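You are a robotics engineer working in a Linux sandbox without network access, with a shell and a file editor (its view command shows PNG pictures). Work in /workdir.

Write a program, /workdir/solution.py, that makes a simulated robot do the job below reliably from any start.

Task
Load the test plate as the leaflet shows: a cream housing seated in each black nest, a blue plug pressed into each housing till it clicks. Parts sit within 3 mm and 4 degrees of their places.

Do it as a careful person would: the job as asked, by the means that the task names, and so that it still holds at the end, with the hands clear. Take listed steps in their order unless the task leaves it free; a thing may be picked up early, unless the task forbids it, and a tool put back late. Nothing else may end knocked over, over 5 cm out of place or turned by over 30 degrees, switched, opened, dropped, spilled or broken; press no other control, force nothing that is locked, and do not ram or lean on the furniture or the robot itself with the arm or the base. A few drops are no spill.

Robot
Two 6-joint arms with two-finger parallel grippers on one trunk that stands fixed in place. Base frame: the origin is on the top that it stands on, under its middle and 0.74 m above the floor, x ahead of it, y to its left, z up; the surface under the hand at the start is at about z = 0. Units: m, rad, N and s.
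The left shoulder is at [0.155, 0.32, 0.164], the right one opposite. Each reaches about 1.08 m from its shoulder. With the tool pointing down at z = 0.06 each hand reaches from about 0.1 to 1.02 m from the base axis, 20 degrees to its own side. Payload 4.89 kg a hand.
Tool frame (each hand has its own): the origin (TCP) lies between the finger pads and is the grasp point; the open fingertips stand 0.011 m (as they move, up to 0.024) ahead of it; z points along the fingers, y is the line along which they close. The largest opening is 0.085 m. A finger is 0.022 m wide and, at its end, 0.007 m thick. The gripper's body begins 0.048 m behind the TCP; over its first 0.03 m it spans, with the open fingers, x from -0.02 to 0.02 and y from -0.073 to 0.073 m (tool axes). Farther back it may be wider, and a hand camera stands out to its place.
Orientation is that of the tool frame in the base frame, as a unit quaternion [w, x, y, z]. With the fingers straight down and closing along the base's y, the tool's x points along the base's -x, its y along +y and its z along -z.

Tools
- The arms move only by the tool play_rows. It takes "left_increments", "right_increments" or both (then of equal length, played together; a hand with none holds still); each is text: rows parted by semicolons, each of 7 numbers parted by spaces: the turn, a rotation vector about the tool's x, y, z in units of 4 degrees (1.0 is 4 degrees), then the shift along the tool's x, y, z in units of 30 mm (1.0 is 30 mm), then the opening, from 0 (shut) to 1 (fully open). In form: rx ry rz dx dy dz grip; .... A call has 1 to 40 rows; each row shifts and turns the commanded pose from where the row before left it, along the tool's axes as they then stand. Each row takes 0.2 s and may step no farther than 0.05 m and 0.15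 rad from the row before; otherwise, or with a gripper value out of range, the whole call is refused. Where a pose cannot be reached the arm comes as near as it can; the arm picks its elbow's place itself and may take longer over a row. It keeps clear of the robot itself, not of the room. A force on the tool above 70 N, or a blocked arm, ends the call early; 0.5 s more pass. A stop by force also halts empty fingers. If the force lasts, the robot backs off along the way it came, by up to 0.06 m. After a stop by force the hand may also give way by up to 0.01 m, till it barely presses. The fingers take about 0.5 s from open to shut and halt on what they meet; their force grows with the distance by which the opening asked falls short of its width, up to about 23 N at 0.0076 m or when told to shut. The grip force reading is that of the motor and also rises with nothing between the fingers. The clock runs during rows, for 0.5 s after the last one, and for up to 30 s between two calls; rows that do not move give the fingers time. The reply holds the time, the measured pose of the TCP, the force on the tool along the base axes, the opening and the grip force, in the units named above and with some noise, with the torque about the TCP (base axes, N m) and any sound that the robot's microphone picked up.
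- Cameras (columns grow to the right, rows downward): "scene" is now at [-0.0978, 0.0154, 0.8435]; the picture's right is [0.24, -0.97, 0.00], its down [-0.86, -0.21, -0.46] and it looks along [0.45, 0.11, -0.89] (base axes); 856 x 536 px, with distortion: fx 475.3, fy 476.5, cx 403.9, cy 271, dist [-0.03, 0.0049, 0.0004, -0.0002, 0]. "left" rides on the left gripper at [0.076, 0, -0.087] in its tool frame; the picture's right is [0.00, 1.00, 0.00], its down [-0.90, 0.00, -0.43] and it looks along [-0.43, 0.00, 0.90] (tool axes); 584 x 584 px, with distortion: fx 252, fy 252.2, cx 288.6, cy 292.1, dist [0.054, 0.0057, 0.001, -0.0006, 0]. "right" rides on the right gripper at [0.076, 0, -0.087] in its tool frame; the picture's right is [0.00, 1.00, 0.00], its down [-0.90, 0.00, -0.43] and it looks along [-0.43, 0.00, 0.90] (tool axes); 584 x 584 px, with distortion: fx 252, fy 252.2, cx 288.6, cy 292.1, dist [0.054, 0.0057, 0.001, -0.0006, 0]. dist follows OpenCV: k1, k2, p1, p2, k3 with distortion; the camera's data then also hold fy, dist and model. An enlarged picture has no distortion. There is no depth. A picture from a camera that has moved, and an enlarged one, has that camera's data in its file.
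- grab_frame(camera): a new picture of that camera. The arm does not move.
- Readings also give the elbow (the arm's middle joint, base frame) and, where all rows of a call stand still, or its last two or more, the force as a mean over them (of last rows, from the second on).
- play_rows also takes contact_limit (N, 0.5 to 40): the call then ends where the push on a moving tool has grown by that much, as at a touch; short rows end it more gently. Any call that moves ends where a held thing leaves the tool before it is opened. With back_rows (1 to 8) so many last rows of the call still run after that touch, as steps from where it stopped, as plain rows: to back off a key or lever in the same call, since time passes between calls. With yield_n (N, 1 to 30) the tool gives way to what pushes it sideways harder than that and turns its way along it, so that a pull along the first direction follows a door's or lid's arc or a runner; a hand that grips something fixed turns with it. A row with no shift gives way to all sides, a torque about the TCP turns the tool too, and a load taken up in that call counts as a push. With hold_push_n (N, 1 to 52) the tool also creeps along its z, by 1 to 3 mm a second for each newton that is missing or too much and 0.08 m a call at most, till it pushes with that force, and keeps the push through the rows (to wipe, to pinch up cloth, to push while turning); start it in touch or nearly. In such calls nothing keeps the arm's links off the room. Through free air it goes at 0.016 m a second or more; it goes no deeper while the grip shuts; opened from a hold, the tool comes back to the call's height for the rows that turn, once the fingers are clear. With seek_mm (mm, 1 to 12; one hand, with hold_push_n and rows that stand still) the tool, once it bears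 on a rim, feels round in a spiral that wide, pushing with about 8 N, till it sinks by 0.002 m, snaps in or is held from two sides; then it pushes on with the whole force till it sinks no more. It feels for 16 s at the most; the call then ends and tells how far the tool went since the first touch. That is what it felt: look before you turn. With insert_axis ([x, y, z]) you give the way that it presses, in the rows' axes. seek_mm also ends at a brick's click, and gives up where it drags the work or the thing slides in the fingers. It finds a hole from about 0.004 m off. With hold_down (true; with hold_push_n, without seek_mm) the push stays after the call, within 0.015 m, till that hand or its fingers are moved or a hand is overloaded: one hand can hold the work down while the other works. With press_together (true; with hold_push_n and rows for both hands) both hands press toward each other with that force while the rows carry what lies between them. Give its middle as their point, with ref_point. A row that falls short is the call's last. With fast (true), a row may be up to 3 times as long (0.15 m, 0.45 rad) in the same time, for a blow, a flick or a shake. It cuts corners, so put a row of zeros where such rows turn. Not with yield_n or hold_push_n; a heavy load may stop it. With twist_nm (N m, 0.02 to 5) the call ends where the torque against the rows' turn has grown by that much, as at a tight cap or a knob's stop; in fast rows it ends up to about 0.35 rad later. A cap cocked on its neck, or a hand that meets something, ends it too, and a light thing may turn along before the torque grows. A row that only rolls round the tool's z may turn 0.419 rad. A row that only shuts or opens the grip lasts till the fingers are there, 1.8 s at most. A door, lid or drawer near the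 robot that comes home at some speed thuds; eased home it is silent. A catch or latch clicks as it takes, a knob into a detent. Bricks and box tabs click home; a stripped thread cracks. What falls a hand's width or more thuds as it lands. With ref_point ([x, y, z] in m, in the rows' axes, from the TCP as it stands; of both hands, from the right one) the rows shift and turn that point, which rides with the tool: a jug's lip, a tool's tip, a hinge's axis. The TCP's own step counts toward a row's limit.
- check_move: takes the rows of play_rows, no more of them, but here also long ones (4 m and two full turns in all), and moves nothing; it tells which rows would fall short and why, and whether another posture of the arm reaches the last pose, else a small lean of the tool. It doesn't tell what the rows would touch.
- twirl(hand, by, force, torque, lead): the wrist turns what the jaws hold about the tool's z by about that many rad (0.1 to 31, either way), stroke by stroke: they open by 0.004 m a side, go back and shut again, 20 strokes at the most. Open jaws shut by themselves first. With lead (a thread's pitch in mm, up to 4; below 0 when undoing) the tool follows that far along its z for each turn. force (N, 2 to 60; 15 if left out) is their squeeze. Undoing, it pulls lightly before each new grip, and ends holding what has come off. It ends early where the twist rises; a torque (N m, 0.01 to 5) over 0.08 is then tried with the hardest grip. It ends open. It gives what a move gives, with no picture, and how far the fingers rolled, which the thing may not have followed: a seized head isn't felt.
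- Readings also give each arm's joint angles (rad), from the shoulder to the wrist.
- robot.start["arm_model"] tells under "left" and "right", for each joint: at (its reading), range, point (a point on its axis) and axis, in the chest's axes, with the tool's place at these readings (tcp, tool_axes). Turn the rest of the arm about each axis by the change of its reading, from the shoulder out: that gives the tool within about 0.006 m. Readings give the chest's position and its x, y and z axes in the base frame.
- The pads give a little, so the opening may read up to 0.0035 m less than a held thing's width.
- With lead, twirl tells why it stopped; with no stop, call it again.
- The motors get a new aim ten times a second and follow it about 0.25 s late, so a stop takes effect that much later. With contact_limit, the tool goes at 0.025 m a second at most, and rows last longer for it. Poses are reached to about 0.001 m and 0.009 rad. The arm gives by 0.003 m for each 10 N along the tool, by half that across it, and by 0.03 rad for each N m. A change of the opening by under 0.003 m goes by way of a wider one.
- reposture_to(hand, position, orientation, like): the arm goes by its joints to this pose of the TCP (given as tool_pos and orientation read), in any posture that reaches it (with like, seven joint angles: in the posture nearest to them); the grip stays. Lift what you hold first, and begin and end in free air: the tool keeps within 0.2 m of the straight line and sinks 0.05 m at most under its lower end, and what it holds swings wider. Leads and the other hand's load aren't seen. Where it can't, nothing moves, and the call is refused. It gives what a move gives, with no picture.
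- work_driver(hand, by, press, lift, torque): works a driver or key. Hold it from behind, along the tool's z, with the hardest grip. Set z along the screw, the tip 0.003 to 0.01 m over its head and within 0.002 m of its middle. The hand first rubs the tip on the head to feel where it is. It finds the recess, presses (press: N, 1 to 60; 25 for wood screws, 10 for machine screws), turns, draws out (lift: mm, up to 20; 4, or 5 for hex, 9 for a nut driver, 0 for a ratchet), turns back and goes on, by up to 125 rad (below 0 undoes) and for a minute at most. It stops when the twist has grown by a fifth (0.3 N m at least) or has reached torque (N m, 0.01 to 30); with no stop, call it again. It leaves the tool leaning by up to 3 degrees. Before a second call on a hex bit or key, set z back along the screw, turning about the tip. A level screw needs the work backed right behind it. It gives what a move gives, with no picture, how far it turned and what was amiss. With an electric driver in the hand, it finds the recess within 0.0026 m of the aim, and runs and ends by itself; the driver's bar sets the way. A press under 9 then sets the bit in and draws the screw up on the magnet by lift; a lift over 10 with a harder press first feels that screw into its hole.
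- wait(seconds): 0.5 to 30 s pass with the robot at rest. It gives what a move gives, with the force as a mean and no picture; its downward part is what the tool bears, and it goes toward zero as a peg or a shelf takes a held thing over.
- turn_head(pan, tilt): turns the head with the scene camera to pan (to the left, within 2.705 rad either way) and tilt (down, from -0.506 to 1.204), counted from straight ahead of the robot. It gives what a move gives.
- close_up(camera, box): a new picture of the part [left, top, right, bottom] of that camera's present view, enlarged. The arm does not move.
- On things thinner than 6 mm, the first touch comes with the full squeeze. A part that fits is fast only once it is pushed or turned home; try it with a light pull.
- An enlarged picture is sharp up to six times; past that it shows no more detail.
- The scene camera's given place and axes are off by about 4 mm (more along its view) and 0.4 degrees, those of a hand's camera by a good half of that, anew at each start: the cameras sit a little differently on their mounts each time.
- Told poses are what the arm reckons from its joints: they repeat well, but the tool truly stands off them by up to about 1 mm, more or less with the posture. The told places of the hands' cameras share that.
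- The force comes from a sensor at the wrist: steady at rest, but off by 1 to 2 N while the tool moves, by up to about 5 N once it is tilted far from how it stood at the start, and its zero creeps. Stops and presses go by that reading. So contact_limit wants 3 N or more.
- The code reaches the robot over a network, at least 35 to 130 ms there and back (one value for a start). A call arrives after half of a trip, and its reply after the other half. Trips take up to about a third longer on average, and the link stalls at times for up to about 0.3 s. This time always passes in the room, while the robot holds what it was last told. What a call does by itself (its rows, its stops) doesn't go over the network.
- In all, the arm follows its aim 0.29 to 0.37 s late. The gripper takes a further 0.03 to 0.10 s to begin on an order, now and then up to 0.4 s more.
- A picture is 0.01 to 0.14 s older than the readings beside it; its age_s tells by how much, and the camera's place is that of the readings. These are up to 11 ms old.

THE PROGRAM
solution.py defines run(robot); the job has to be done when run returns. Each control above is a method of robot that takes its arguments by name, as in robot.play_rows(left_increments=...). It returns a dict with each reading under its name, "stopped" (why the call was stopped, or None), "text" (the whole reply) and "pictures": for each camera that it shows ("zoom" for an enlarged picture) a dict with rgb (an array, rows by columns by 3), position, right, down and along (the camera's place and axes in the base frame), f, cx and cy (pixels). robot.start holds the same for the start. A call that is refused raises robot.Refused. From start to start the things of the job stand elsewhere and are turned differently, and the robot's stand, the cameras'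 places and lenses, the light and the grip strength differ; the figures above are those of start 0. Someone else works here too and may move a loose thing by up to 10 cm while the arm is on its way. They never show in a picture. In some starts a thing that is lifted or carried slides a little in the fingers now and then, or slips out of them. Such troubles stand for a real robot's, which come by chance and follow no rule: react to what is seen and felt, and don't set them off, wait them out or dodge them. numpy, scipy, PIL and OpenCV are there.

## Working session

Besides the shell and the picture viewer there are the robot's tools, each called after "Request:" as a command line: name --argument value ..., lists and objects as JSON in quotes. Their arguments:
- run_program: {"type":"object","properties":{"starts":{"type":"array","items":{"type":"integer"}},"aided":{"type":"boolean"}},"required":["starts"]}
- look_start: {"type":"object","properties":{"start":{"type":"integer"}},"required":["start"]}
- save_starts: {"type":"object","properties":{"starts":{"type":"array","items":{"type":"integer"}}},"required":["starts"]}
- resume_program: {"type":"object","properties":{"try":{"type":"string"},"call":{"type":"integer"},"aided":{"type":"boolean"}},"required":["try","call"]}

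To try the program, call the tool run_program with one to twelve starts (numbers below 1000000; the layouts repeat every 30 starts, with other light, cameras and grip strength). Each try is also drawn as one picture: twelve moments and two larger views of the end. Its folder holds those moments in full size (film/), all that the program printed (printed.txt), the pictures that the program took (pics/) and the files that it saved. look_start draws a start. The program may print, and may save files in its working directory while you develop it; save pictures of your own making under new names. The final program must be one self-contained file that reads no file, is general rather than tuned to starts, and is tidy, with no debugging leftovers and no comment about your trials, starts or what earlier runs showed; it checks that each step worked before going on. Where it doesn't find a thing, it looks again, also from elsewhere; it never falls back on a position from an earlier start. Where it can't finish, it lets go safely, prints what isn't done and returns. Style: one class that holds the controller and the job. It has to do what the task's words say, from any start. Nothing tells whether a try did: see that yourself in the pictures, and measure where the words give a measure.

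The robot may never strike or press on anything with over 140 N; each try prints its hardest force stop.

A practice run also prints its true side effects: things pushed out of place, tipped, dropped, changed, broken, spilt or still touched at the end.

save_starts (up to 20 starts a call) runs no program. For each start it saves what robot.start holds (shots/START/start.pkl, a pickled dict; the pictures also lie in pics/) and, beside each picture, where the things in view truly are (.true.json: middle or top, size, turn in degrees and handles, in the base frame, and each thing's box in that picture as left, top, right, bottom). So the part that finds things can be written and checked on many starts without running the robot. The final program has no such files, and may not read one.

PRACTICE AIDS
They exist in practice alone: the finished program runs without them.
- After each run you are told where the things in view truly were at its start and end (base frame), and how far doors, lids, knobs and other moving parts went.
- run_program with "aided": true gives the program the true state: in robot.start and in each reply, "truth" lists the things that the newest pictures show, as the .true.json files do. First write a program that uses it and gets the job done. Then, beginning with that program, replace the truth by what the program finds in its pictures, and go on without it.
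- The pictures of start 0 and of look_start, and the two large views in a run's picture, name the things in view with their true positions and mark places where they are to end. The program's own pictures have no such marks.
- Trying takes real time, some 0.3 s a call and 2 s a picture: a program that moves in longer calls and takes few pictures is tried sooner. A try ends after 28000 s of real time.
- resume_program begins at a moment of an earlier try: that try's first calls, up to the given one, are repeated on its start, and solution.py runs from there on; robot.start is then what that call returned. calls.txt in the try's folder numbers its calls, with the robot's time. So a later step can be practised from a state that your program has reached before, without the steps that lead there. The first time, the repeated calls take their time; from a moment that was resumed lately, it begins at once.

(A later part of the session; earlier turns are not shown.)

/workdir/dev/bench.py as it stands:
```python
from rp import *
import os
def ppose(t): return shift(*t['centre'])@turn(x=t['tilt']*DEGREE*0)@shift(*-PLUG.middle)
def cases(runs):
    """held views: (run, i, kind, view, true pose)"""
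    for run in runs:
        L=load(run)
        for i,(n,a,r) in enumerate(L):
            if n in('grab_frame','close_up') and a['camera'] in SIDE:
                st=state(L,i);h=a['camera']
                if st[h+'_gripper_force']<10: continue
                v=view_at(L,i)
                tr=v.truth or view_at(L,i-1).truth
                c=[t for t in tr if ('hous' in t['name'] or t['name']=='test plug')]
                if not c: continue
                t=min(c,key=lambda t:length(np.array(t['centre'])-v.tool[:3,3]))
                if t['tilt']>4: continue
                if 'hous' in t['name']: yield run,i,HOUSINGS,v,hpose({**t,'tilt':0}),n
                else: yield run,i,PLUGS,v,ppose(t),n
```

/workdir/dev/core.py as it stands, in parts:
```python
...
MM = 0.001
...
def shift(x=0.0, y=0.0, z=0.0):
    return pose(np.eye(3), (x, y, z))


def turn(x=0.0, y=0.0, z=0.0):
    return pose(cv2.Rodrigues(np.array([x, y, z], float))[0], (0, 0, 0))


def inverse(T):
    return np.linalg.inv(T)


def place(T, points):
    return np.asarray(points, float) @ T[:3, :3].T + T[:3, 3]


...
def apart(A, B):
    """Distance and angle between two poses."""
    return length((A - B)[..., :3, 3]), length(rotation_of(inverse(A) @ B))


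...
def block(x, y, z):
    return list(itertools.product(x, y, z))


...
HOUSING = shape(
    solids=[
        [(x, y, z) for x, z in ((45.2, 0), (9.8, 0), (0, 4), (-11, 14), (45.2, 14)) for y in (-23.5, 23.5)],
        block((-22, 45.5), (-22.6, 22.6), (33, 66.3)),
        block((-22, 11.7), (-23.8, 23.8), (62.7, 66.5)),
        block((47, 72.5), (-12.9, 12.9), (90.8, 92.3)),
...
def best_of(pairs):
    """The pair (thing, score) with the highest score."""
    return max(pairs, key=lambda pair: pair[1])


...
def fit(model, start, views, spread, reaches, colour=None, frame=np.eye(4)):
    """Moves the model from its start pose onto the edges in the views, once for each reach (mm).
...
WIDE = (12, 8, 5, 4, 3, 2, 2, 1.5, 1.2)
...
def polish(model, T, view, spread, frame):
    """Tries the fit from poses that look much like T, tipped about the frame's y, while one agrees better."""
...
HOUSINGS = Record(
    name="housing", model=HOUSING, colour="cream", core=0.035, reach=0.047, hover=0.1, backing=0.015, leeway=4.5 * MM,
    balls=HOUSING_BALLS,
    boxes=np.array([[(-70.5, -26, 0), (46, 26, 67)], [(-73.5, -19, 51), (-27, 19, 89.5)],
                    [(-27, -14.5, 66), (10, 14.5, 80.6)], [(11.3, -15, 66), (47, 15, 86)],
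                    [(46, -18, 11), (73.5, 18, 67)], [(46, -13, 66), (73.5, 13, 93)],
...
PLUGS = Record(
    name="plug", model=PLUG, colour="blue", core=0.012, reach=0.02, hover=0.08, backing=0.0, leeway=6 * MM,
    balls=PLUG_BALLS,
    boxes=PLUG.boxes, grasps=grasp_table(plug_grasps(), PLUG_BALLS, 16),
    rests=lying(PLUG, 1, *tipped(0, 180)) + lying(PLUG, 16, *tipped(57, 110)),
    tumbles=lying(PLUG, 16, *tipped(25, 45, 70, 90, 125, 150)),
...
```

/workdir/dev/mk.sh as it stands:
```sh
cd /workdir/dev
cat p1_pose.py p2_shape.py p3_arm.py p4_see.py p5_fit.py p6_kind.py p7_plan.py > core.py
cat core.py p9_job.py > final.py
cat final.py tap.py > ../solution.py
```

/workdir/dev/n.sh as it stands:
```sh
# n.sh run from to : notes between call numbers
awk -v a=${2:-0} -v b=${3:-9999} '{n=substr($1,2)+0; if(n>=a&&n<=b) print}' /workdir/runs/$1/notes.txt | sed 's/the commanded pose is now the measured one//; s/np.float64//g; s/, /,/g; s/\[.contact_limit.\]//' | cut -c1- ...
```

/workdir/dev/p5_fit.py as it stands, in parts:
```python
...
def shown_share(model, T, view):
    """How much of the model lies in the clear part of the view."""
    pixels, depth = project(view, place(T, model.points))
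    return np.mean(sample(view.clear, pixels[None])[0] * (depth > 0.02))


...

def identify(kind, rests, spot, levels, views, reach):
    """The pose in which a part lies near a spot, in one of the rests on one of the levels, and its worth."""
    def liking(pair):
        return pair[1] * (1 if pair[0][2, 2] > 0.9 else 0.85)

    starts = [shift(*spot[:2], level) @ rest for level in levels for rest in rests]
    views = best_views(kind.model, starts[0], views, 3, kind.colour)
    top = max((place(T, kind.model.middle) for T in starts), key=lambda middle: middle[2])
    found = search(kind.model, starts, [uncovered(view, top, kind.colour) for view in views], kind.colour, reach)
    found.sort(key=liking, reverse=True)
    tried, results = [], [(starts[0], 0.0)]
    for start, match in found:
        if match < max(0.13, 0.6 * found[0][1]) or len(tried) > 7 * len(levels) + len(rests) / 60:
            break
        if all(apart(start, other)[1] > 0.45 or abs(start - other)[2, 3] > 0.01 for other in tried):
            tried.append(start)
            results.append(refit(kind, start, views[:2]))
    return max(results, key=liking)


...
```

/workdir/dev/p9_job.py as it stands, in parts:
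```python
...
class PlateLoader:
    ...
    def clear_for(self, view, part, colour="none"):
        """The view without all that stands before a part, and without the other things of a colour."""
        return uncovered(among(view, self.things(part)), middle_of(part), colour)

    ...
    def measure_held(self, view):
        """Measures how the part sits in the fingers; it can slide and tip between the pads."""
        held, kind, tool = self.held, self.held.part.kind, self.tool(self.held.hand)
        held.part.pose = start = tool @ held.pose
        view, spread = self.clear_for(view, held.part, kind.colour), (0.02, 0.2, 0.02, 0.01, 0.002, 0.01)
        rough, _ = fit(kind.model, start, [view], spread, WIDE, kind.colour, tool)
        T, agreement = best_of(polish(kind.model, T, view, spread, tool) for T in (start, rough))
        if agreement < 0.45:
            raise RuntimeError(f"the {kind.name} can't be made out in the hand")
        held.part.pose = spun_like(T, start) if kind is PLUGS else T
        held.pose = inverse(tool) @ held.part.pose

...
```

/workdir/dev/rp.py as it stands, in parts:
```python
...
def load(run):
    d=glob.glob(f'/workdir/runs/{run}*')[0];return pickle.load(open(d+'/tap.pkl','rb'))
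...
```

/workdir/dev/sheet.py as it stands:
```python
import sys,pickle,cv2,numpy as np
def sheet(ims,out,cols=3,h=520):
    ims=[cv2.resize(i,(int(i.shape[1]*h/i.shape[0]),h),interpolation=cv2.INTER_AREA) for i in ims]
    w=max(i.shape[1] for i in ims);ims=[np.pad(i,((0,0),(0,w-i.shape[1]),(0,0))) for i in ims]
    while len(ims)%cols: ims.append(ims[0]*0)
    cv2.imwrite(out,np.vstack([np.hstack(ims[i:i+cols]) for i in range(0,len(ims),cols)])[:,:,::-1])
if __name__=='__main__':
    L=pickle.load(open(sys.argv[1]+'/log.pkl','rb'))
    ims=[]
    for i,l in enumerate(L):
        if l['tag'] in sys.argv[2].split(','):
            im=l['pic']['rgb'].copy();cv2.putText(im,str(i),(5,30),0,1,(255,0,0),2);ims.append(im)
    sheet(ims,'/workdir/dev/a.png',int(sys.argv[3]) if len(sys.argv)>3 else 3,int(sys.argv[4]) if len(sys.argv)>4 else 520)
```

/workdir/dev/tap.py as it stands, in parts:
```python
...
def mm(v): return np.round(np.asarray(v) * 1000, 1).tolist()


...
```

```bash
cd /workdir/dev; ls /workdir/runs | tail -12; grep -n -B6 -A3 "RECOVER" /workdir/runs/024_start35/notes.txt | cut -c1-220; echo; grep -n -B6 -A3 "RECOVER" /workdir/runs/024_start44/notes.txt | cut -c1-220
```

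```text
020_start34
020_start35
020_start36
021_start32
022_start32
023_start32
024_start33
024_start35
024_start36
024_start41
024_start43
024_start44
11-[21 t54] MOVE left housing [225.5, 685.0] > 0 [336.3, 524.6] cost 0.43 lean 2 g4 10.8s
12-[26 t77] again housing[226.4, 681.6, 59.6] y-84.4 t0.3 | err[0.4, -1.4, -0.4] y-85.0 t0 ([0.53], [])
13-[29 t86]   grip 0.0488
14-[33 t96] held housing[322.8, 525.6, 143.2] y179.8 t7.5 | err[0.8, 0.6, 19.2] y-180.0 t3 0.56 moved [-8.2, 0.6, -5.6] [ 0.1 -7.5  0.3]
15-[33 t96] plate [354.9, 415.3] 0.02 [0.75]
16-[35 t101]   stop left [-2.3, -0.4, 14.4] [0.2, 0.1, -0.9] [] ['contact_limit']
17:[36 t102] RECOVER RuntimeError: the housing has met something
18-[40 t112]   stop left [-0.2, 0.7, 18.2] [0.2, 0.4, -0.1] [] ['contact_limit']
19-[42 t116] MOVE left housing [225.5, 691.4] > 0 [335.3, 525.3] cost 0.60 lean 6 g118 6.9s
20-[45 t126] again housing[227.2, 682.6, 59.9] y-84.5 t0.5 | err[0.2, -0.4, -0.1] y-85.0 t0 ([0.38], [0.54, 0.33, 0.28])

43-[136 t326]   stop left [-0.0, 0.2, 3.7] [-0.4, 0.8, 0.3] [] ['contact_limit']
44-[140 t331] plate [305.1, 364.7] -0.37 [0.64]
45-[140 t331] place housing[284.0, 255.0, 83.2] y179.7 t0.0 | err[-1.0, 1.0, 0.2] y-180.0 t0 [0.59] 0.98
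46-[140 t331] MOVE left plug [416.7, 319.9] > 0 [288.3, 474.5] cost 0.95 lean 22 g399 1.8s
47-[145 t338] again plug[417.4, 320.1, 20.3] y0.2 t0.0 | err[0.4, 0.1, 7.3] y-74.0 t0 ([0.6], []) ([0.8], [])
48-[148 t346]   grip 0.0
49:[148 t346] RECOVER RuntimeError: the plug isn't held as it should be
50-[150 t351] MOVE left plug [79.4, 198.5] > 0 [288.3, 474.5] cost 1.01 lean 22 g371 1.9s
51-[155 t358] again plug[79.2, 198.8, 21.1] y-0.3 t0.0 | err[0.2, 0.8, 8.1] y-147.0 t0 ([0.57], []) ([0.79], [])
52-[158 t365]   grip 0.0176
```

```bash
cd /workdir/dev; cat > hb.py <<'EOF'
from bench import *
import time
runs=sys.argv[1:]
for run,i,kind,v,T,n in cases(runs):
    if kind is not HOUSINGS: continue
    spread=(0.02,0.2,0.02,0.01,0.002,0.01)
    R,a=polish(HOUSING,T,v,spread,v.tool)
    print(run,i,'from truth',round(a,2),mm((R-T)[:3,3]), 'in tool', mm((inverse(v.tool)@R)[:3,3]))
EOF
OMP_NUM_THREADS=1 python3 hb.py 024_start41 024_start35 024_start43
```

```text
024_start41 33 from truth 0.66 [-0.8, -0.1, -1.8] in tool [24.9, -0.2, 64.1]
024_start41 50 from truth 0.66 [-1.6, 0.1, -2.0] in tool [-5.5, 0.2, 65.9]
024_start41 89 from truth 0.67 [-0.3, 0.3, -1.6] in tool [6.9, -0.2, 56.1]
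024_start41 106 from truth 0.71 [-0.5, 0.1, -1.1] in tool [-5.9, -0.4, 59.1]
024_start35 33 from truth 0.69 [-2.8, 0.1, -0.3] in tool [-3.9, -0.2, 69.6]
024_start35 55 from truth 0.66 [-1.4, -0.4, -0.8] in tool [-21.1, 0.2, 75.6]
024_start35 72 from truth 0.77 [-0.5, -0.3, -0.3] in tool [-6.7, -0.3, 55.5]
024_start35 89 from truth 0.72 [-1.1, -0.3, -0.3] in tool [-5.9, 0.2, 59.4]
024_start43 33 from truth 0.71 [-0.4, 0.3, -1.4] in tool [7.4, -0.3, 70.8]
024_start43 52 from truth 0.71 [-0.6, 0.5, -1.1] in tool [-4.5, -0.1, 60.8]
```

```bash
cd /workdir/dev; cat > hb.py <<'EOF'
from bench import *
import time
runs=sys.argv[1:]
rng=np.random.default_rng(1)
spread=(0.02,0.2,0.02,0.01,0.002,0.01)
def old(start,v):
    rough,_=fit(HOUSING,start,[v],spread,WIDE,'cream',v.tool)
    return best_of(polish(HOUSING,T,v,spread,v.tool) for T in (start,rough))
def wide(start,v):
    tool=v.tool; m=place(start,HOUSING.middle)
    starts=[shift(*m+tool[:3,:3]@(x*MM,0,z*MM))@turn(*tip*tool[:3,1])@shift(*-m)@start for x,z,tip in block((-12,-4,4,12),(-4,4,12,20,28),(-0.16,0,0.16))]
    T,_=best_of(fit(HOUSING,s,[v],spread,(6,4,3,2,1.5),None,tool) for s in starts)
    return polish(HOUSING,T,v,spread,tool)
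for run,i,kind,v,T,n in cases(runs):
    if kind is not HOUSINGS: continue
    R,a=polish(HOUSING,T,v,spread,v.tool)
    out=[]
    for k in range(3):
        m=place(R,HOUSING.middle)
        d=v.tool[:3,:3]@(rng.uniform(-10,10)*MM,0,-rng.uniform(0,24)*MM)
        start=shift(*m+d)@turn(*rng.uniform(-.15,.15)*v.tool[:3,1])@shift(*-m)@R
        t=time.time();A,aa=old(start,v);t1=time.time();B,ab=wide(start,v);t2=time.time()
        out.append(f"old {aa:.2f}/{1000*apart(A,R)[0]:.0f} wide {ab:.2f}/{1000*apart(B,R)[0]:.0f}")
    print(run,i,round(a,2),' | '.join(out),f'{t1-t:.1f} {t2-t1:.1f}s',flush=True)
EOF
(OMP_NUM_THREADS=1 python3 hb.py 024_start41 024_start35 024_start43 > /tmp/a.txt &  OMP_NUM_THREADS=1 python3 hb.py 024_start33 024_start36 024_start44 > /tmp/b.txt; wait); cat /tmp/a.txt /tmp/b.txt
```

```text
024_start41 33 0.66 old 0.67/0 wide 0.66/0 | old 0.67/0 wide 0.66/0 | old 0.66/0 wide 0.66/0 2.5 3.9s
024_start41 50 0.66 old 0.41/14 wide 0.66/0 | old 0.46/33 wide 0.66/0 | old 0.66/0 wide 0.66/0 1.8 3.8s
024_start41 89 0.67 old 0.73/32 wide 0.67/0 | old 0.77/37 wide 0.67/0 | old 0.74/38 wide 0.67/0 2.3 2.8s
024_start41 106 0.71 old 0.50/17 wide 0.71/0 | old 0.71/0 wide 0.71/0 | old 0.71/0 wide 0.71/0 4.0 3.3s
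024_start35 33 0.69 old 0.44/18 wide 0.69/0 | old 0.46/23 wide 0.69/0 | old 0.69/0 wide 0.69/0 2.3 3.8s
024_start35 55 0.66 old 0.67/0 wide 0.66/0 | old 0.49/33 wide 0.66/0 | old 0.66/0 wide 0.66/0 1.5 3.8s
024_start35 72 0.77 old 0.54/14 wide 0.77/0 | old 0.91/41 wide 0.87/44 | old 0.77/0 wide 0.77/0 2.3 3.9s
024_start35 89 0.72 old 0.61/28 wide 0.72/0 | old 0.56/23 wide 0.73/0 | old 0.73/0 wide 0.72/0 3.2 3.4s
024_start43 33 0.71 old 0.71/0 wide 0.71/0 | old 0.56/19 wide 0.71/0 | old 0.56/19 wide 0.71/0 4.1 3.6s
024_start43 52 0.71 old 0.60/48 wide 0.72/0 | old 0.72/0 wide 0.72/0 | old 0.53/23 wide 0.72/0 2.4 3.7s
024_start33 33 0.74 old 0.52/22 wide 0.74/0 | old 0.74/0 wide 0.75/0 | old 0.74/0 wide 0.75/1 2.3 2.8s
024_start33 50 0.69 old 0.57/33 wide 0.70/0 | old 0.57/33 wide 0.70/0 | old 0.70/0 wide 0.70/0 1.4 3.7s
024_start33 69 0.73 old 0.47/7 wide 0.74/0 | old 0.47/7 wide 0.73/0 | old 0.60/40 wide 0.73/0 3.3 3.6s
024_start36 49 0.72 old 0.44/7 wide 0.72/0 | old 0.72/0 wide 0.72/0 | old 0.70/0 wide 0.72/0 3.2 3.4s
024_start36 66 0.73 old 0.53/23 wide 0.74/0 | old 0.51/19 wide 0.74/0 | old 0.74/0 wide 0.74/0 2.5 3.6s
024_start36 83 0.76 old 0.57/23 wide 0.77/0 | old 0.57/23 wide 0.77/0 | old 0.77/0 wide 0.77/0 1.1 3.2s
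024_start44 64 0.75 old 0.75/0 wide 0.75/0 | old 0.48/26 wide 0.75/0 | old 0.75/0 wide 0.75/0 2.2 3.7s
024_start44 80 0.71 old 0.71/0 wide 0.71/0 | old 0.50/26 wide 0.71/0 | old 0.71/0 wide 0.71/0 1.8 3.6s
024_start44 97 0.71 old 0.71/0 wide 0.71/0 | old 0.83/35 wide 0.71/0 | old 0.73/28 wide 0.71/0 2.3 3.4s
024_start44 133 0.71 old 0.59/34 wide 0.71/0 | old 0.71/0 wide 0.71/0 | old 0.72/0 wide 0.71/0 2.2 3.9s
```

```bash
cd /workdir/dev; python3 - <<'EOF'
import re
s=open('p5_fit.py').read()
new='''GRIPPED = (0.02, 0.2, 0.02, 0.01, 0.002, 0.01)


def fit_in_hand(kind, start, view, tool):
    """The pose of a held part that may have slid and tipped between the pads, and how well it agrees."""
    model, middle, step = kind.model, place(start, kind.model.middle), kind.model.size[2] / 26
    starts = [shift(*middle + tool[:3, :3] @ (x * step, 0, z * step)) @ turn(*tip * tool[:3, 1]) @ shift(*-middle) @ start
              for x, z, tip in block((-3, -1, 1, 3), (-1, 1, 3, 5, 7), (-0.16, 0, 0.16))]
    starts += [start, fit(model, start, [view], GRIPPED, WIDE, kind.colour, tool)[0]]
    fits = [fit(model, T, [view], GRIPPED, (6, 4, 3, 2, 1.5), None, tool) for T in starts]
    T, _ = best_of((T, agreement * np.sqrt(shown_share(model, T, view))) for T, agreement in fits)
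    return polish(model, T, view, GRIPPED, tool)


def identify('''
s=s.replace('def identify(',new,1)
open('p5_fit.py','w').write(s)
s=open('p9_job.py').read()
old=s[s.index('        view, spread = self.clear_for(view, held.part, kind.colour)'):s.index('        if agreement < 0.45:\n            raise RuntimeError(f"the {kind.name} can\'t be made out in the hand")')]
s=s.replace(old,'        T, agreement = fit_in_hand(kind, start, self.clear_for(view, held.part, kind.colour), tool)\n')
open('p9_job.py','w').write(s)
EOF
sh mk.sh
cat > hb.py <<'EOF'
from bench import *
import time
runs=sys.argv[1:]
rng=np.random.default_rng(1)
for run,i,kind,v,T,n in cases(runs):
    if kind is PLUGS and n!='close_up': continue
    R,a=polish(kind.model,T,v,GRIPPED,v.tool)
    out=[];sc=1 if kind is HOUSINGS else 0.3
    for k in range(3):
        m=place(R,kind.model.middle)
        d=v.tool[:3,:3]@(rng.uniform(-10,10)*MM,0,-rng.uniform(0,24)*MM)*sc
        start=shift(*m+d)@turn(*rng.uniform(-.15,.15)*v.tool[:3,1])@shift(*-m)@R
        t=time.time();B,ab=fit_in_hand(kind,start,v,v.tool);t2=time.time()
        out.append(f"{ab:.2f}/{1000*apart(B,R)[0]:.1f}")
    print(run,i,kind.name,round(a,2),mm((R-T)[:3,3]),' | '.join(out),f'{t2-t:.1f}s',flush=True)
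EOF
(OMP_NUM_THREADS=1 python3 hb.py 024_start41 024_start35 024_start43 > /tmp/a.txt &  OMP_NUM_THREADS=1 python3 hb.py 024_start33 024_start36 024_start44 > /tmp/b.txt; wait); cat /tmp/a.txt /tmp/b.txt
```

```text
024_start41 33 housing 0.66 [-0.8, -0.1, -1.8] 0.66/0.0 | 0.66/0.1 | 0.67/0.1 4.4s
024_start41 50 housing 0.66 [-1.6, 0.1, -2.0] 0.66/0.1 | 0.66/0.0 | 0.66/0.1 3.7s
024_start41 89 housing 0.67 [-0.3, 0.3, -1.6] 0.67/0.1 | 0.67/0.1 | 0.67/0.1 3.4s
024_start41 106 housing 0.71 [-0.5, 0.1, -1.1] 0.71/0.1 | 0.71/0.1 | 0.71/0.1 3.3s
024_start41 179 plug 0.88 [-1.6, -0.1, -1.7] 0.89/0.9 | 0.89/0.9 | 0.89/0.9 1.0s
024_start41 201 plug 0.83 [-0.9, 0.9, 5.4] 0.83/0.1 | 0.83/0.1 | 0.82/0.9 0.9s
024_start35 33 housing 0.69 [-2.8, 0.1, -0.3] 0.69/0.1 | 0.69/0.1 | 0.69/0.1 3.7s
024_start35 55 housing 0.66 [-1.4, -0.4, -0.8] 0.66/0.3 | 0.66/0.5 | 0.67/0.4 3.1s
024_start35 72 housing 0.77 [-0.5, -0.3, -0.3] 0.77/0.1 | 0.77/0.1 | 0.77/0.1 3.5s
024_start35 89 housing 0.72 [-1.1, -0.3, -0.3] 0.73/0.1 | 0.73/0.2 | 0.72/0.1 3.0s
024_start35 109 plug 0.96 [0.5, 0.3, -0.8] 0.96/0.1 | 0.96/0.1 | 0.96/0.0 0.8s
024_start35 128 plug 0.94 [-0.1, 0.3, -0.7] 0.94/0.0 | 0.94/0.0 | 0.94/0.0 0.8s
024_start35 149 plug 0.95 [0.0, -3.0, 0.5] 0.95/0.1 | 0.95/0.1 | 0.95/0.1 1.1s
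024_start43 33 housing 0.71 [-0.4, 0.3, -1.4] 0.71/0.1 | 0.71/0.0 | 0.71/0.0 3.1s
024_start43 52 housing 0.71 [-0.6, 0.5, -1.1] 0.72/0.4 | 0.72/0.4 | 0.72/0.4 2.8s
024_start33 33 housing 0.74 [0.6, -1.6, -0.6] 0.74/0.6 | 0.75/0.6 | 0.75/0.6 3.7s
024_start33 50 housing 0.69 [-1.0, -0.8, -0.8] 0.70/0.2 | 0.70/0.2 | 0.70/0.2 3.0s
024_start33 69 housing 0.73 [-0.6, 0.7, -0.3] 0.73/0.1 | 0.73/0.1 | 0.73/0.1 2.5s
024_start33 90 plug 0.95 [-1.3, -2.0, 0.4] 0.95/0.0 | 0.95/0.1 | 0.95/0.1 1.1s
024_start33 109 plug 0.95 [-1.5, -1.6, -0.5] 0.95/0.1 | 0.95/0.1 | 0.95/0.1 0.8s
024_start33 128 plug 0.95 [-1.3, -1.9, 0.2] 0.95/0.2 | 0.95/0.3 | 0.95/0.4 1.0s
024_start36 49 housing 0.72 [0.6, -0.7, -1.3] 0.72/0.2 | 0.72/0.2 | 0.72/0.2 3.4s
024_start36 66 housing 0.73 [-0.5, -0.3, -1.2] 0.74/0.4 | 0.74/0.3 | 0.74/0.4 3.4s
024_start36 83 housing 0.76 [-0.2, -0.0, -1.3] 0.77/0.2 | 0.77/0.2 | 0.77/0.2 2.8s
024_start36 103 plug 0.93 [0.1, -1.0, -1.1] 0.92/0.2 | 0.92/0.6 | 0.92/0.2 0.7s
024_start36 122 plug 0.93 [-0.2, -0.3, -1.5] 0.93/0.1 | 0.93/0.1 | 0.93/0.1 1.0s
024_start36 143 plug 0.92 [-0.8, 0.1, -2.3] 0.92/0.8 | 0.92/0.8 | 0.92/0.4 1.0s
024_start44 64 housing 0.75 [1.4, 0.0, -0.6] 0.75/0.0 | 0.75/0.0 | 0.75/0.0 2.9s
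024_start44 80 housing 0.71 [1.0, 0.5, -0.7] 0.71/0.1 | 0.71/0.1 | 0.71/0.1 2.6s
024_start44 97 housing 0.71 [0.2, -0.1, -0.9] 0.71/0.0 | 0.71/0.3 | 0.71/0.1 2.6s
024_start44 133 housing 0.71 [-0.6, -0.1, -1.2] 0.71/0.2 | 0.71/0.2 | 0.71/0.1 3.5s
024_start44 163 plug 0.86 [-1.2, 0.9, 4.4] 0.86/1.1 | 0.86/0.9 | 0.86/0.9 0.9s
024_start44 184 plug 0.9 [1.0, 0.3, -0.4] 0.90/0.0 | 0.90/0.2 | 0.90/0.0 0.9s
024_start44 204 plug 0.9 [0.3, 0.6, -1.0] 0.90/0.4 | 0.90/0.5 | 0.90/0.4 0.9s
```

```bash
cd /workdir/dev; sed -i 's/if agreement < 0.45:/if agreement < 0.5:/' p9_job.py; sh mk.sh; python3 -c "import ast;ast.parse(open('/workdir/solution.py').read())"
```

```text
(no output)
```

Request:
run_program --starts '[41,43,45,50]' --aided true

```text
start 41: the program ran to its end; ended at 362 s after 162 calls; force stops 0; side effects: none; picture: runs/025_start41/film.png
truly, at the start (base frame, m): valve housing middle [0.166, 0.596, 0.052], turned -3.0 degrees; valve housing middle [0.342, 0.727, 0.06], turned -89.0 degrees; valve housing middle [0.439, 0.729, 0.06], turned -89.0 degrees; test plug middle [0.043, 0.304, 0.013], turned -173.0 degrees; test plug middle [0.169, 0.287, 0.013], turned -142.0 degrees; test plug middle [0.2, 0.135, 0.013], turned 154.0 degrees; pocket tray middle [0.342, 0.726, 0.011], turned -89.0 degrees; retaining cap middle [0.388, 0.027, 0.012], turned 90.0 degrees; diaphragm middle [0.388, -0.04, 0.012], turned 90.0 degrees; plunger middle [0.388, -0.12, 0.018], turned 90.0 degrees; retaining cap middle [0.318, 0.027, 0.012], turned 90.0 degrees; diaphragm middle [0.318, -0.04, 0.012], turned 90.0 degrees; diaphragm tray middle [0.318, -0.005, 0.005], turned -90.0 degrees; plunger middle [0.318, -0.12, 0.018], turned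 90.0 degrees; plunger holder middle [0.318, -0.12, 0.007], turned -90.0 degrees; retaining cap middle [0.248, 0.027, 0.012], turned 90.0 degrees
truly, at the end (base frame, m): valve housing middle [0.334, 0.526, 0.083], turned 180.0 degrees; valve housing middle [0.336, 0.417, 0.083], turned -180.0 degrees; valve housing middle [0.335, 0.305, 0.083], turned 180.0 degrees; test plug middle [0.043, 0.304, 0.013], turned -173.0 degrees; test plug middle [0.341, 0.417, 0.116], turned 173.0 degrees; test plug middle [0.339, 0.526, 0.116], turned -153.0 degrees; plug tray middle [0.328, 0.165, 0.006], turned -90.0 degrees; leaflet middle [0.575, 0.363, 0.133], turned -96.0 degrees; retaining cap middle [0.318, 0.027, 0.012], turned 90.0 degrees; retaining cap middle [0.388, 0.027, 0.012], turned 90.0 degrees; retaining cap middle [0.248, 0.027, 0.012], turned 90.0 degrees; diaphragm tray middle [0.318, -0.005, 0.005], turned -90.0 degrees; diaphragm middle [0.318, -0.04, 0.012], turned 90.0 degrees; diaphragm middle [0.388, -0.04, 0.012], turned 90.0 degrees; diaphragm middle [0.248, -0.04, 0.012], turned 90.0 degrees
setback: the left arm fell short
setback: the right arm fell short
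setback: the right arm fell short
setback: the right arm fell short
setback: the left arm fell short
setback: the right arm fell short
setback: the right arm fell short
setback: the right arm fell short
setback: the left arm fell short
setback: the right arm fell short
setback: the right arm fell short
setback: the right arm fell short
setback: the left arm fell short
setback: the right arm fell short
setback: the right arm fell short
setback: the left arm fell short
setback: the right arm fell short
setback: the left arm fell short
setback: the right arm fell short
setback: the left arm fell short
setback: the right arm fell short
setback: the right arm fell short
setback: the right arm fell short
setback: the left arm fell short
setback: the right arm fell short
can't go on: the right arm fell short
not done: no plug in nest 3

start 43: the program ran to its end; ended at 313 s after 135 calls; force stops 0; side effects: none; picture: runs/025_start43/film.png
truly, at the start (base frame, m): valve housing middle [0.128, 0.275, 0.051], turned 18.0 degrees; valve housing middle [0.389, 0.366, 0.06], turned -103.0 degrees; valve housing middle [0.482, 0.341, 0.06], turned -102.0 degrees; test plug middle [0.163, -0.122, 0.013], turned -19.0 degrees; test plug middle [0.489, -0.088, 0.013], turned -98.0 degrees; test plug middle [0.148, -0.195, 0.013], turned -109.0 degrees; leaflet middle [0.623, 0.113, 0.133], turned -90.0 degrees; retaining cap middle [0.388, -0.323, 0.012], turned 90.0 degrees; diaphragm middle [0.388, -0.39, 0.012], turned 90.0 degrees; leaflet middle [0.612, -0.635, 0.133], turned -90.0 degrees; plunger middle [0.388, -0.47, 0.018], turned 90.0 degrees; retaining cap middle [0.318, -0.323, 0.012], turned 90.0 degrees; pocket tray middle [0.383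, 0.36, 0.011], turned -103.0 degrees; plug tray middle [0.328, -0.185, 0.006], turned -90.0 degrees; diaphragm tray middle [0.318, -0.355, 0.005], turned -90.0 degrees; diaphragm middle [0.318, -0.39, 0.012], turned 90.0 degrees
truly, at the end (base frame, m): valve housing middle [0.335, 0.174, 0.083], turned -180.0 degrees; valve housing middle [0.335, -0.045, 0.083], turned 180.0 degrees; valve housing middle [0.334, 0.066, 0.083], turned 180.0 degrees; test plug middle [0.339, 0.066, 0.116], turned 4.0 degrees; test plug middle [0.34, 0.175, 0.116], turned -121.0 degrees; test plug middle [0.34, -0.045, 0.116], turned -86.0 degrees

start 45: the program ran to its end; ended at 323 s after 52 calls; force stops 0; side effects: none; picture: runs/025_start45/film.png
truly, at the start (base frame, m): valve housing middle [0.16, 0.643, 0.06], turned -86.0 degrees; valve housing middle [0.534, 0.706, 0.052], turned 32.0 degrees; valve housing middle [0.412, 0.369, 0.052], turned -83.0 degrees; test plug middle [0.071, 0.201, 0.013], turned -25.0 degrees; test plug middle [0.431, 0.165, 0.013], turned 106.0 degrees; test plug middle [0.091, 0.134, 0.013], turned 60.0 degrees; leaflet middle [0.576, 0.395, 0.133], turned -91.0 degrees; pocket tray middle [0.257, 0.648, 0.011], turned -86.0 degrees; retaining cap middle [0.338, -0.023, 0.012], turned 90.0 degrees; diaphragm middle [0.338, -0.09, 0.012], turned 90.0 degrees; retaining cap middle [0.268, -0.023, 0.012], turned 90.0 degrees; plug tray middle [0.278, 0.115, 0.006], turned -90.0 degrees; plunger middle [0.338, -0.17, 0.018], turned 90.0 degrees; diaphragm tray middle [0.268, -0.055, 0.005], turned -90.0 degrees; diaphragm middle [0.268, -0.09, 0.012], turned 90.0 degrees
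truly, at the end (base frame, m): valve housing middle [0.16, 0.643, 0.06], turned -86.0 degrees; valve housing middle [0.534, 0.706, 0.052], turned 32.0 degrees; valve housing middle [0.412, 0.369, 0.052], turned -83.0 degrees; test plug middle [0.071, 0.201, 0.013], turned -25.0 degrees; test plug middle [0.431, 0.165, 0.013], turned 106.0 degrees; test plug middle [0.091, 0.134, 0.013], turned 60.0 degrees; plug tray middle [0.278, 0.115, 0.006], turned -90.0 degrees
setback: the right arm fell short
setback: the right arm fell short
setback: the right arm fell short
setback: the right arm fell short
setback: the right arm fell short
setback: the right arm fell short
setback: the right arm fell short
setback: the right arm fell short
setback: the right arm fell short
setback: the right arm fell short
setback: the right arm fell short
setback: the right arm fell short
setback: the right arm fell short
setback: the right arm fell short
setback: the right arm fell short
setback: the right arm fell short
setback: the right arm fell short
setback: the right arm fell short
setback: the right arm fell short
setback: the right arm fell short
setback: the right arm fell short
setback: the right arm fell short
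setback: the right arm fell short
setback: the right arm fell short
setback: the right arm fell short
setback: the right arm fell short
setback: the right arm fell short
setback: the right arm fell short
setback: the right arm fell short
setback: the right arm fell short
can't go on: the right arm fell short
not done: no housing in nest 1
not done: no housing in nest 2
not done: no housing in nest 3
not done: no plug in nest 1
not done: no plug in nest 2
not done: no plug in nest 3

start 50: the program ran to its end; ended at 698 s after 276 calls; force stops 0; side effects: none; picture: runs/025_start50/film.png
truly, at the start (base frame, m): valve housing middle [0.158, 0.228, 0.051], turned -11.0 degrees; valve housing middle [0.48, 0.173, 0.052], turned 82.0 degrees; valve housing middle [0.404, 0.379, 0.06], turned -90.0 degrees; test plug middle [0.245, -0.157, 0.013], turned -49.0 degrees; test plug middle [0.463, -0.118, 0.015], turned -54.0 degrees; test plug middle [0.385, -0.175, 0.017], turned -157.0 degrees; leaflet middle [0.632, 0.1, 0.133], turned -90.0 degrees; plug tray middle [0.393, -0.17, 0.006], turned -90.0 degrees; pocket tray middle [0.307, 0.378, 0.011], turned -90.0 degrees
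truly, at the end (base frame, m): valve housing middle [0.333, -0.046, 0.083], turned -180.0 degrees; valve housing middle [0.334, 0.175, 0.083], turned -180.0 degrees; valve housing middle [0.334, 0.065, 0.083], turned -180.0 degrees; test plug middle [0.339, 0.065, 0.116], turned -27.0 degrees; test plug middle [0.339, 0.175, 0.116], turned -57.0 degrees; test plug middle [0.338, -0.046, 0.116], turned -157.0 degrees
setback: the housing has slipped out
setback: the housing has slipped out
setback: the housing has slipped out
setback: the housing has slipped out
setback: the housing has slipped out
```

```bash
cd /workdir; sh dev/n.sh 025_start45 0 30; cat runs/025_start45/calls.txt | sed -n 20,26p | cut -c1-400; python3 - <<'EOF'
import sys;sys.path.insert(0,'dev')
from rp import *
L=load('025_start45')
for i in range(20,25):
    print(i,L[i][0],L[i][2].get('text','')[:900],'\n')
EOF
```

```text
[18 t42] plate [303.1,364.2,0.0] -0.0 True leaflet [478.1,396.9,0.6]
[18 t42] mounts {'left': ([-4.1,-0.2,2.4],(0.8)),'right': ([-1.2,-0.2,-0.8],(0.82))}
[18 t42] identify [0.33,0.4,0.34,0.47,0.34,0.39]
[18 t42] found housing[411.3,365.3,52.5] y-83.4 t7.0 | err[-0.7,-3.7,0.5] y-83.0 t0
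[18 t42] found housing[531.9,704.6,54.7] y31.6 t3.1 | err[-2.1,-1.4,2.7] y32.0 t0
[18 t42] found housing[158.5,645.0,61.1] y-86.8 t2.9 | err[-1.5,2.0,1.1] y-86.0 t0
[18 t42] found plug[430.7,166.0,8.7] y0.3 t1.2 | err[-0.3,1.0,-4.3] y106.0 t0
[18 t42] found plug[88.8,135.1,9.1] y0.4 t2.6 | err[-2.2,1.1,-3.9] y60.0 t0
[18 t42] found plug[66.1,201.8,5.2] y-0.1 t2.8 | err[-4.9,0.8,-7.8] y-25.0 t0
[21 t58] plate [303.0,366.0,0.0] -0.0 True leaflet [478.3,396.6,0.4]
[21 t58] mounts {'left': ([-4.1,-0.2,2.4],(0.8)),'right': ([-1.2,-0.2,-0.8],(0.82))}
[21 t58] MOVE left housing [155.9,645.3] > 0 [283.5,476.0] cost 0.76 lean 15 g118 4.6s
[22 t65] RECOVER RuntimeError: the right arm fell short
[22 t65] MOVE left housing [155.9,645.3] > 0 [283.5,476.0] cost 1.06 lean 15 g119 4.8s
[23 t71] RECOVER RuntimeError: the right arm fell short
[23 t71] MOVE left housing [155.9,645.3] > 0 [283.5,476.0] cost 1.57 lean 15 g118 4.6s
[24 t77] RECOVER RuntimeError: the right arm fell short
[24 t77] MOVE left housing [155.9,645.3] > 0 [283.5,476.0] cost 1.94 lean 15 g119 6.4s
[25 t84] RECOVER RuntimeError: the right arm fell short
[25 t84] MOVE left housing [155.9,645.3] > 0 [283.5,476.0] cost 2.12 lean 3 g122 6.3s
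[26 t92] RECOVER RuntimeError: the right arm fell short
[26 t92] MOVE left housing [155.9,645.3] > 0 [283.5,476.0] cost 2.27 lean 15 g117 5.6s
[27 t98] RECOVER RuntimeError: the right arm fell short
[27 t98] MOVE left housing [155.9,645.3] > 0 [283.5,476.0] cost 2.86 lean 3 g126 5.8s
[28 t105] RECOVER RuntimeError: the right arm fell short
[28 t105] MOVE left housing [155.9,645.3] > 0 [283.5,476.0] cost 3.00 lean 3 g122 4.6s
[29 t110] RECOVER RuntimeError: the right arm fell short
[29 t110] MOVE left housing [155.9,645.3] > 0 [283.5,476.0] cost 3.15 lean 30 g110 5.6s
[30 t117] RECOVER RuntimeError: the right arm fell short
[30 t117] MOVE left housing [155.9,645.3] > 0 [283.5,476.0] cost 3.32 lean 15 g117 6.8s
20 58.0 s wait
21 58.1 s grab_frame
22 65.4 s play_rows
23 71.2 s play_rows
24 76.8 s play_rows
25 84.2 s play_rows
26 91.5 s play_rows
20 wait t: 58.0
left_tool_pos: [0.3492, 0.505, 0.6198]
left_orientation: [-0.002, -0.363, 0.932, -0.002]
left_ft_force: [0.0, -0.7, -1.1]
left_mean force: [0.06, -0.68, -1.12]
left_wrist_torque: [0.1, 0.02, 0.0]
left_opening: 0.0853
left_gripper_force: 0.1
left_joint angles: [-0.75, -0.234, 0.0, 0.991, 0.752, 1.567, -0.005]
left_elbow: [-0.0069, 0.348, 0.577]
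right_tool_pos: [0.3458, 0.3201, 0.2497]
right_orientation: [0.019, 0.382, 0.923, 0.047]
right_ft_force: [0.4, -0.3, 0.1]
right_mean force: [0.41, -0.38, 0.13]
right_wrist_torque: [0.05, 0.04, -0.01]
right_opening: 0.0853
right_gripper_force: 0.0
right_joint angles: [1.04, 0.682, 0.0, 0.922, 1.702, 1.597, 1.824]
right_elbow: [0.1901, -0.1851, 0.494]
chest position: [-0.0, -0.0, 0.1641]
chest axes: [[1.0, 0.0, 0.0], [0.0, 1.0, 0.0], [0.0, 0.0, 1.0]]
head pan, tilt: [1.084, 1.098] 

21 grab_frame taken 

22 play_rows t: 65.4
left_tool_pos: [0.3492, 0.505, 0.6198]
left_orientation: [-0.002, -0.363, 0.932, -0.002]
left_ft_force: [-0.3, -0.4, -0.7]
left_wrist_torque: [0.05, -0.03, 0.0]
left_opening: 0.0853
left_gripper_force: 0.0
left_joint angles: [-0.75, -0.234, 0.0, 0.991, 0.752, 1.567, -0.005]
left_elbow: [-0.0069, 0.348, 0.577]
right_tool_pos: [0.2826, 0.2165, 0.4112]
right_orientation: [0.024, 0.107, 0.994, 0.028]
right_ft_force: [0.4, 0.5, -0.5]
right_wrist_torque: [-0.07, 0.07, -0.03]
right_opening: 0.0853
right_gripper_force: 0.1
right_joint angles: [1.042, 0.394, 0.0, 0.946, 1.412, 1.592, 1.257]
right_elbow: [0.1361, -0.2749, 0.5561]
right hand out of reach, approached as far as the arm can: row 6 (row 6: the arm would meet the other arm; short by 0.028 m and 0.07 rad)
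right joints allow a turn about the tool's z of: [1.745, 0.0]
chest position: [-0.0, -0.0, 0.1641]
chest axes: [[1.0, 0.0, 0.0 

23 play_rows t: 71.2
left_tool_pos: [0.3492, 0.505, 0.6197]
left_orientation: [-0.002, -0.363, 0.932, -0.002]
left_ft_force: [0.2, -0.6, -0.9]
left_wrist_torque: [0.09, 0.02, 0.0]
left_opening: 0.0853
left_gripper_force: 0.0
left_joint angles: [-0.75, -0.234, 0.0, 0.991, 0.752, 1.567, -0.005]
left_elbow: [-0.0069, 0.348, 0.577]
right_tool_pos: [0.2827, 0.2167, 0.411]
right_orientation: [0.024, 0.108, 0.993, 0.027]
right_ft_force: [0.1, 0.6, -0.1]
right_wrist_torque: [-0.09, 0.03, -0.04]
right_opening: 0.0853
right_gripper_force: 0.0
right_joint angles: [1.042, 0.396, 0.0, 0.944, 1.41, 1.592, 1.258]
right_elbow: [0.1371, -0.275, 0.5562]
right hand out of reach, approached as far as the arm can: row 1 (row 1: the arm would meet the other arm; short by 0.039 m and 0.105 rad)
right joints allow a turn about the tool's z of: [1.745, 0.0]
chest position: [-0.0, -0.0, 0.1641]
chest axes: [[1.0, 0.0, 0.0], [ 

24 play_rows t: 76.8
left_tool_pos: [0.3492, 0.505, 0.6198]
left_orientation: [-0.002, -0.363, 0.932, -0.002]
left_ft_force: [0.4, -0.6, -1.6]
left_wrist_torque: [0.07, 0.07, 0.0]
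left_opening: 0.0853
left_gripper_force: 0.1
left_joint angles: [-0.75, -0.234, 0.0, 0.991, 0.752, 1.567, -0.005]
left_elbow: [-0.0069, 0.348, 0.577]
right_tool_pos: [0.2827, 0.2167, 0.411]
right_orientation: [0.024, 0.108, 0.993, 0.027]
right_ft_force: [-0.1, 0.4, -0.1]
right_wrist_torque: [-0.07, 0.0, -0.03]
right_opening: 0.0853
right_gripper_force: 0.0
right_joint angles: [1.042, 0.396, 0.0, 0.944, 1.41, 1.592, 1.258]
right_elbow: [0.1371, -0.275, 0.5562]
right hand out of reach, approached as far as the arm can: row 1 (row 1: the arm would meet the other arm; short by 0.038 m and 0.105 rad)
right joints allow a turn about the tool's z of: [1.745, 0.0]
chest position: [-0.0, -0.0, 0.1641]
chest axes: [[1.0, 0.0, 0.0], [ 
```

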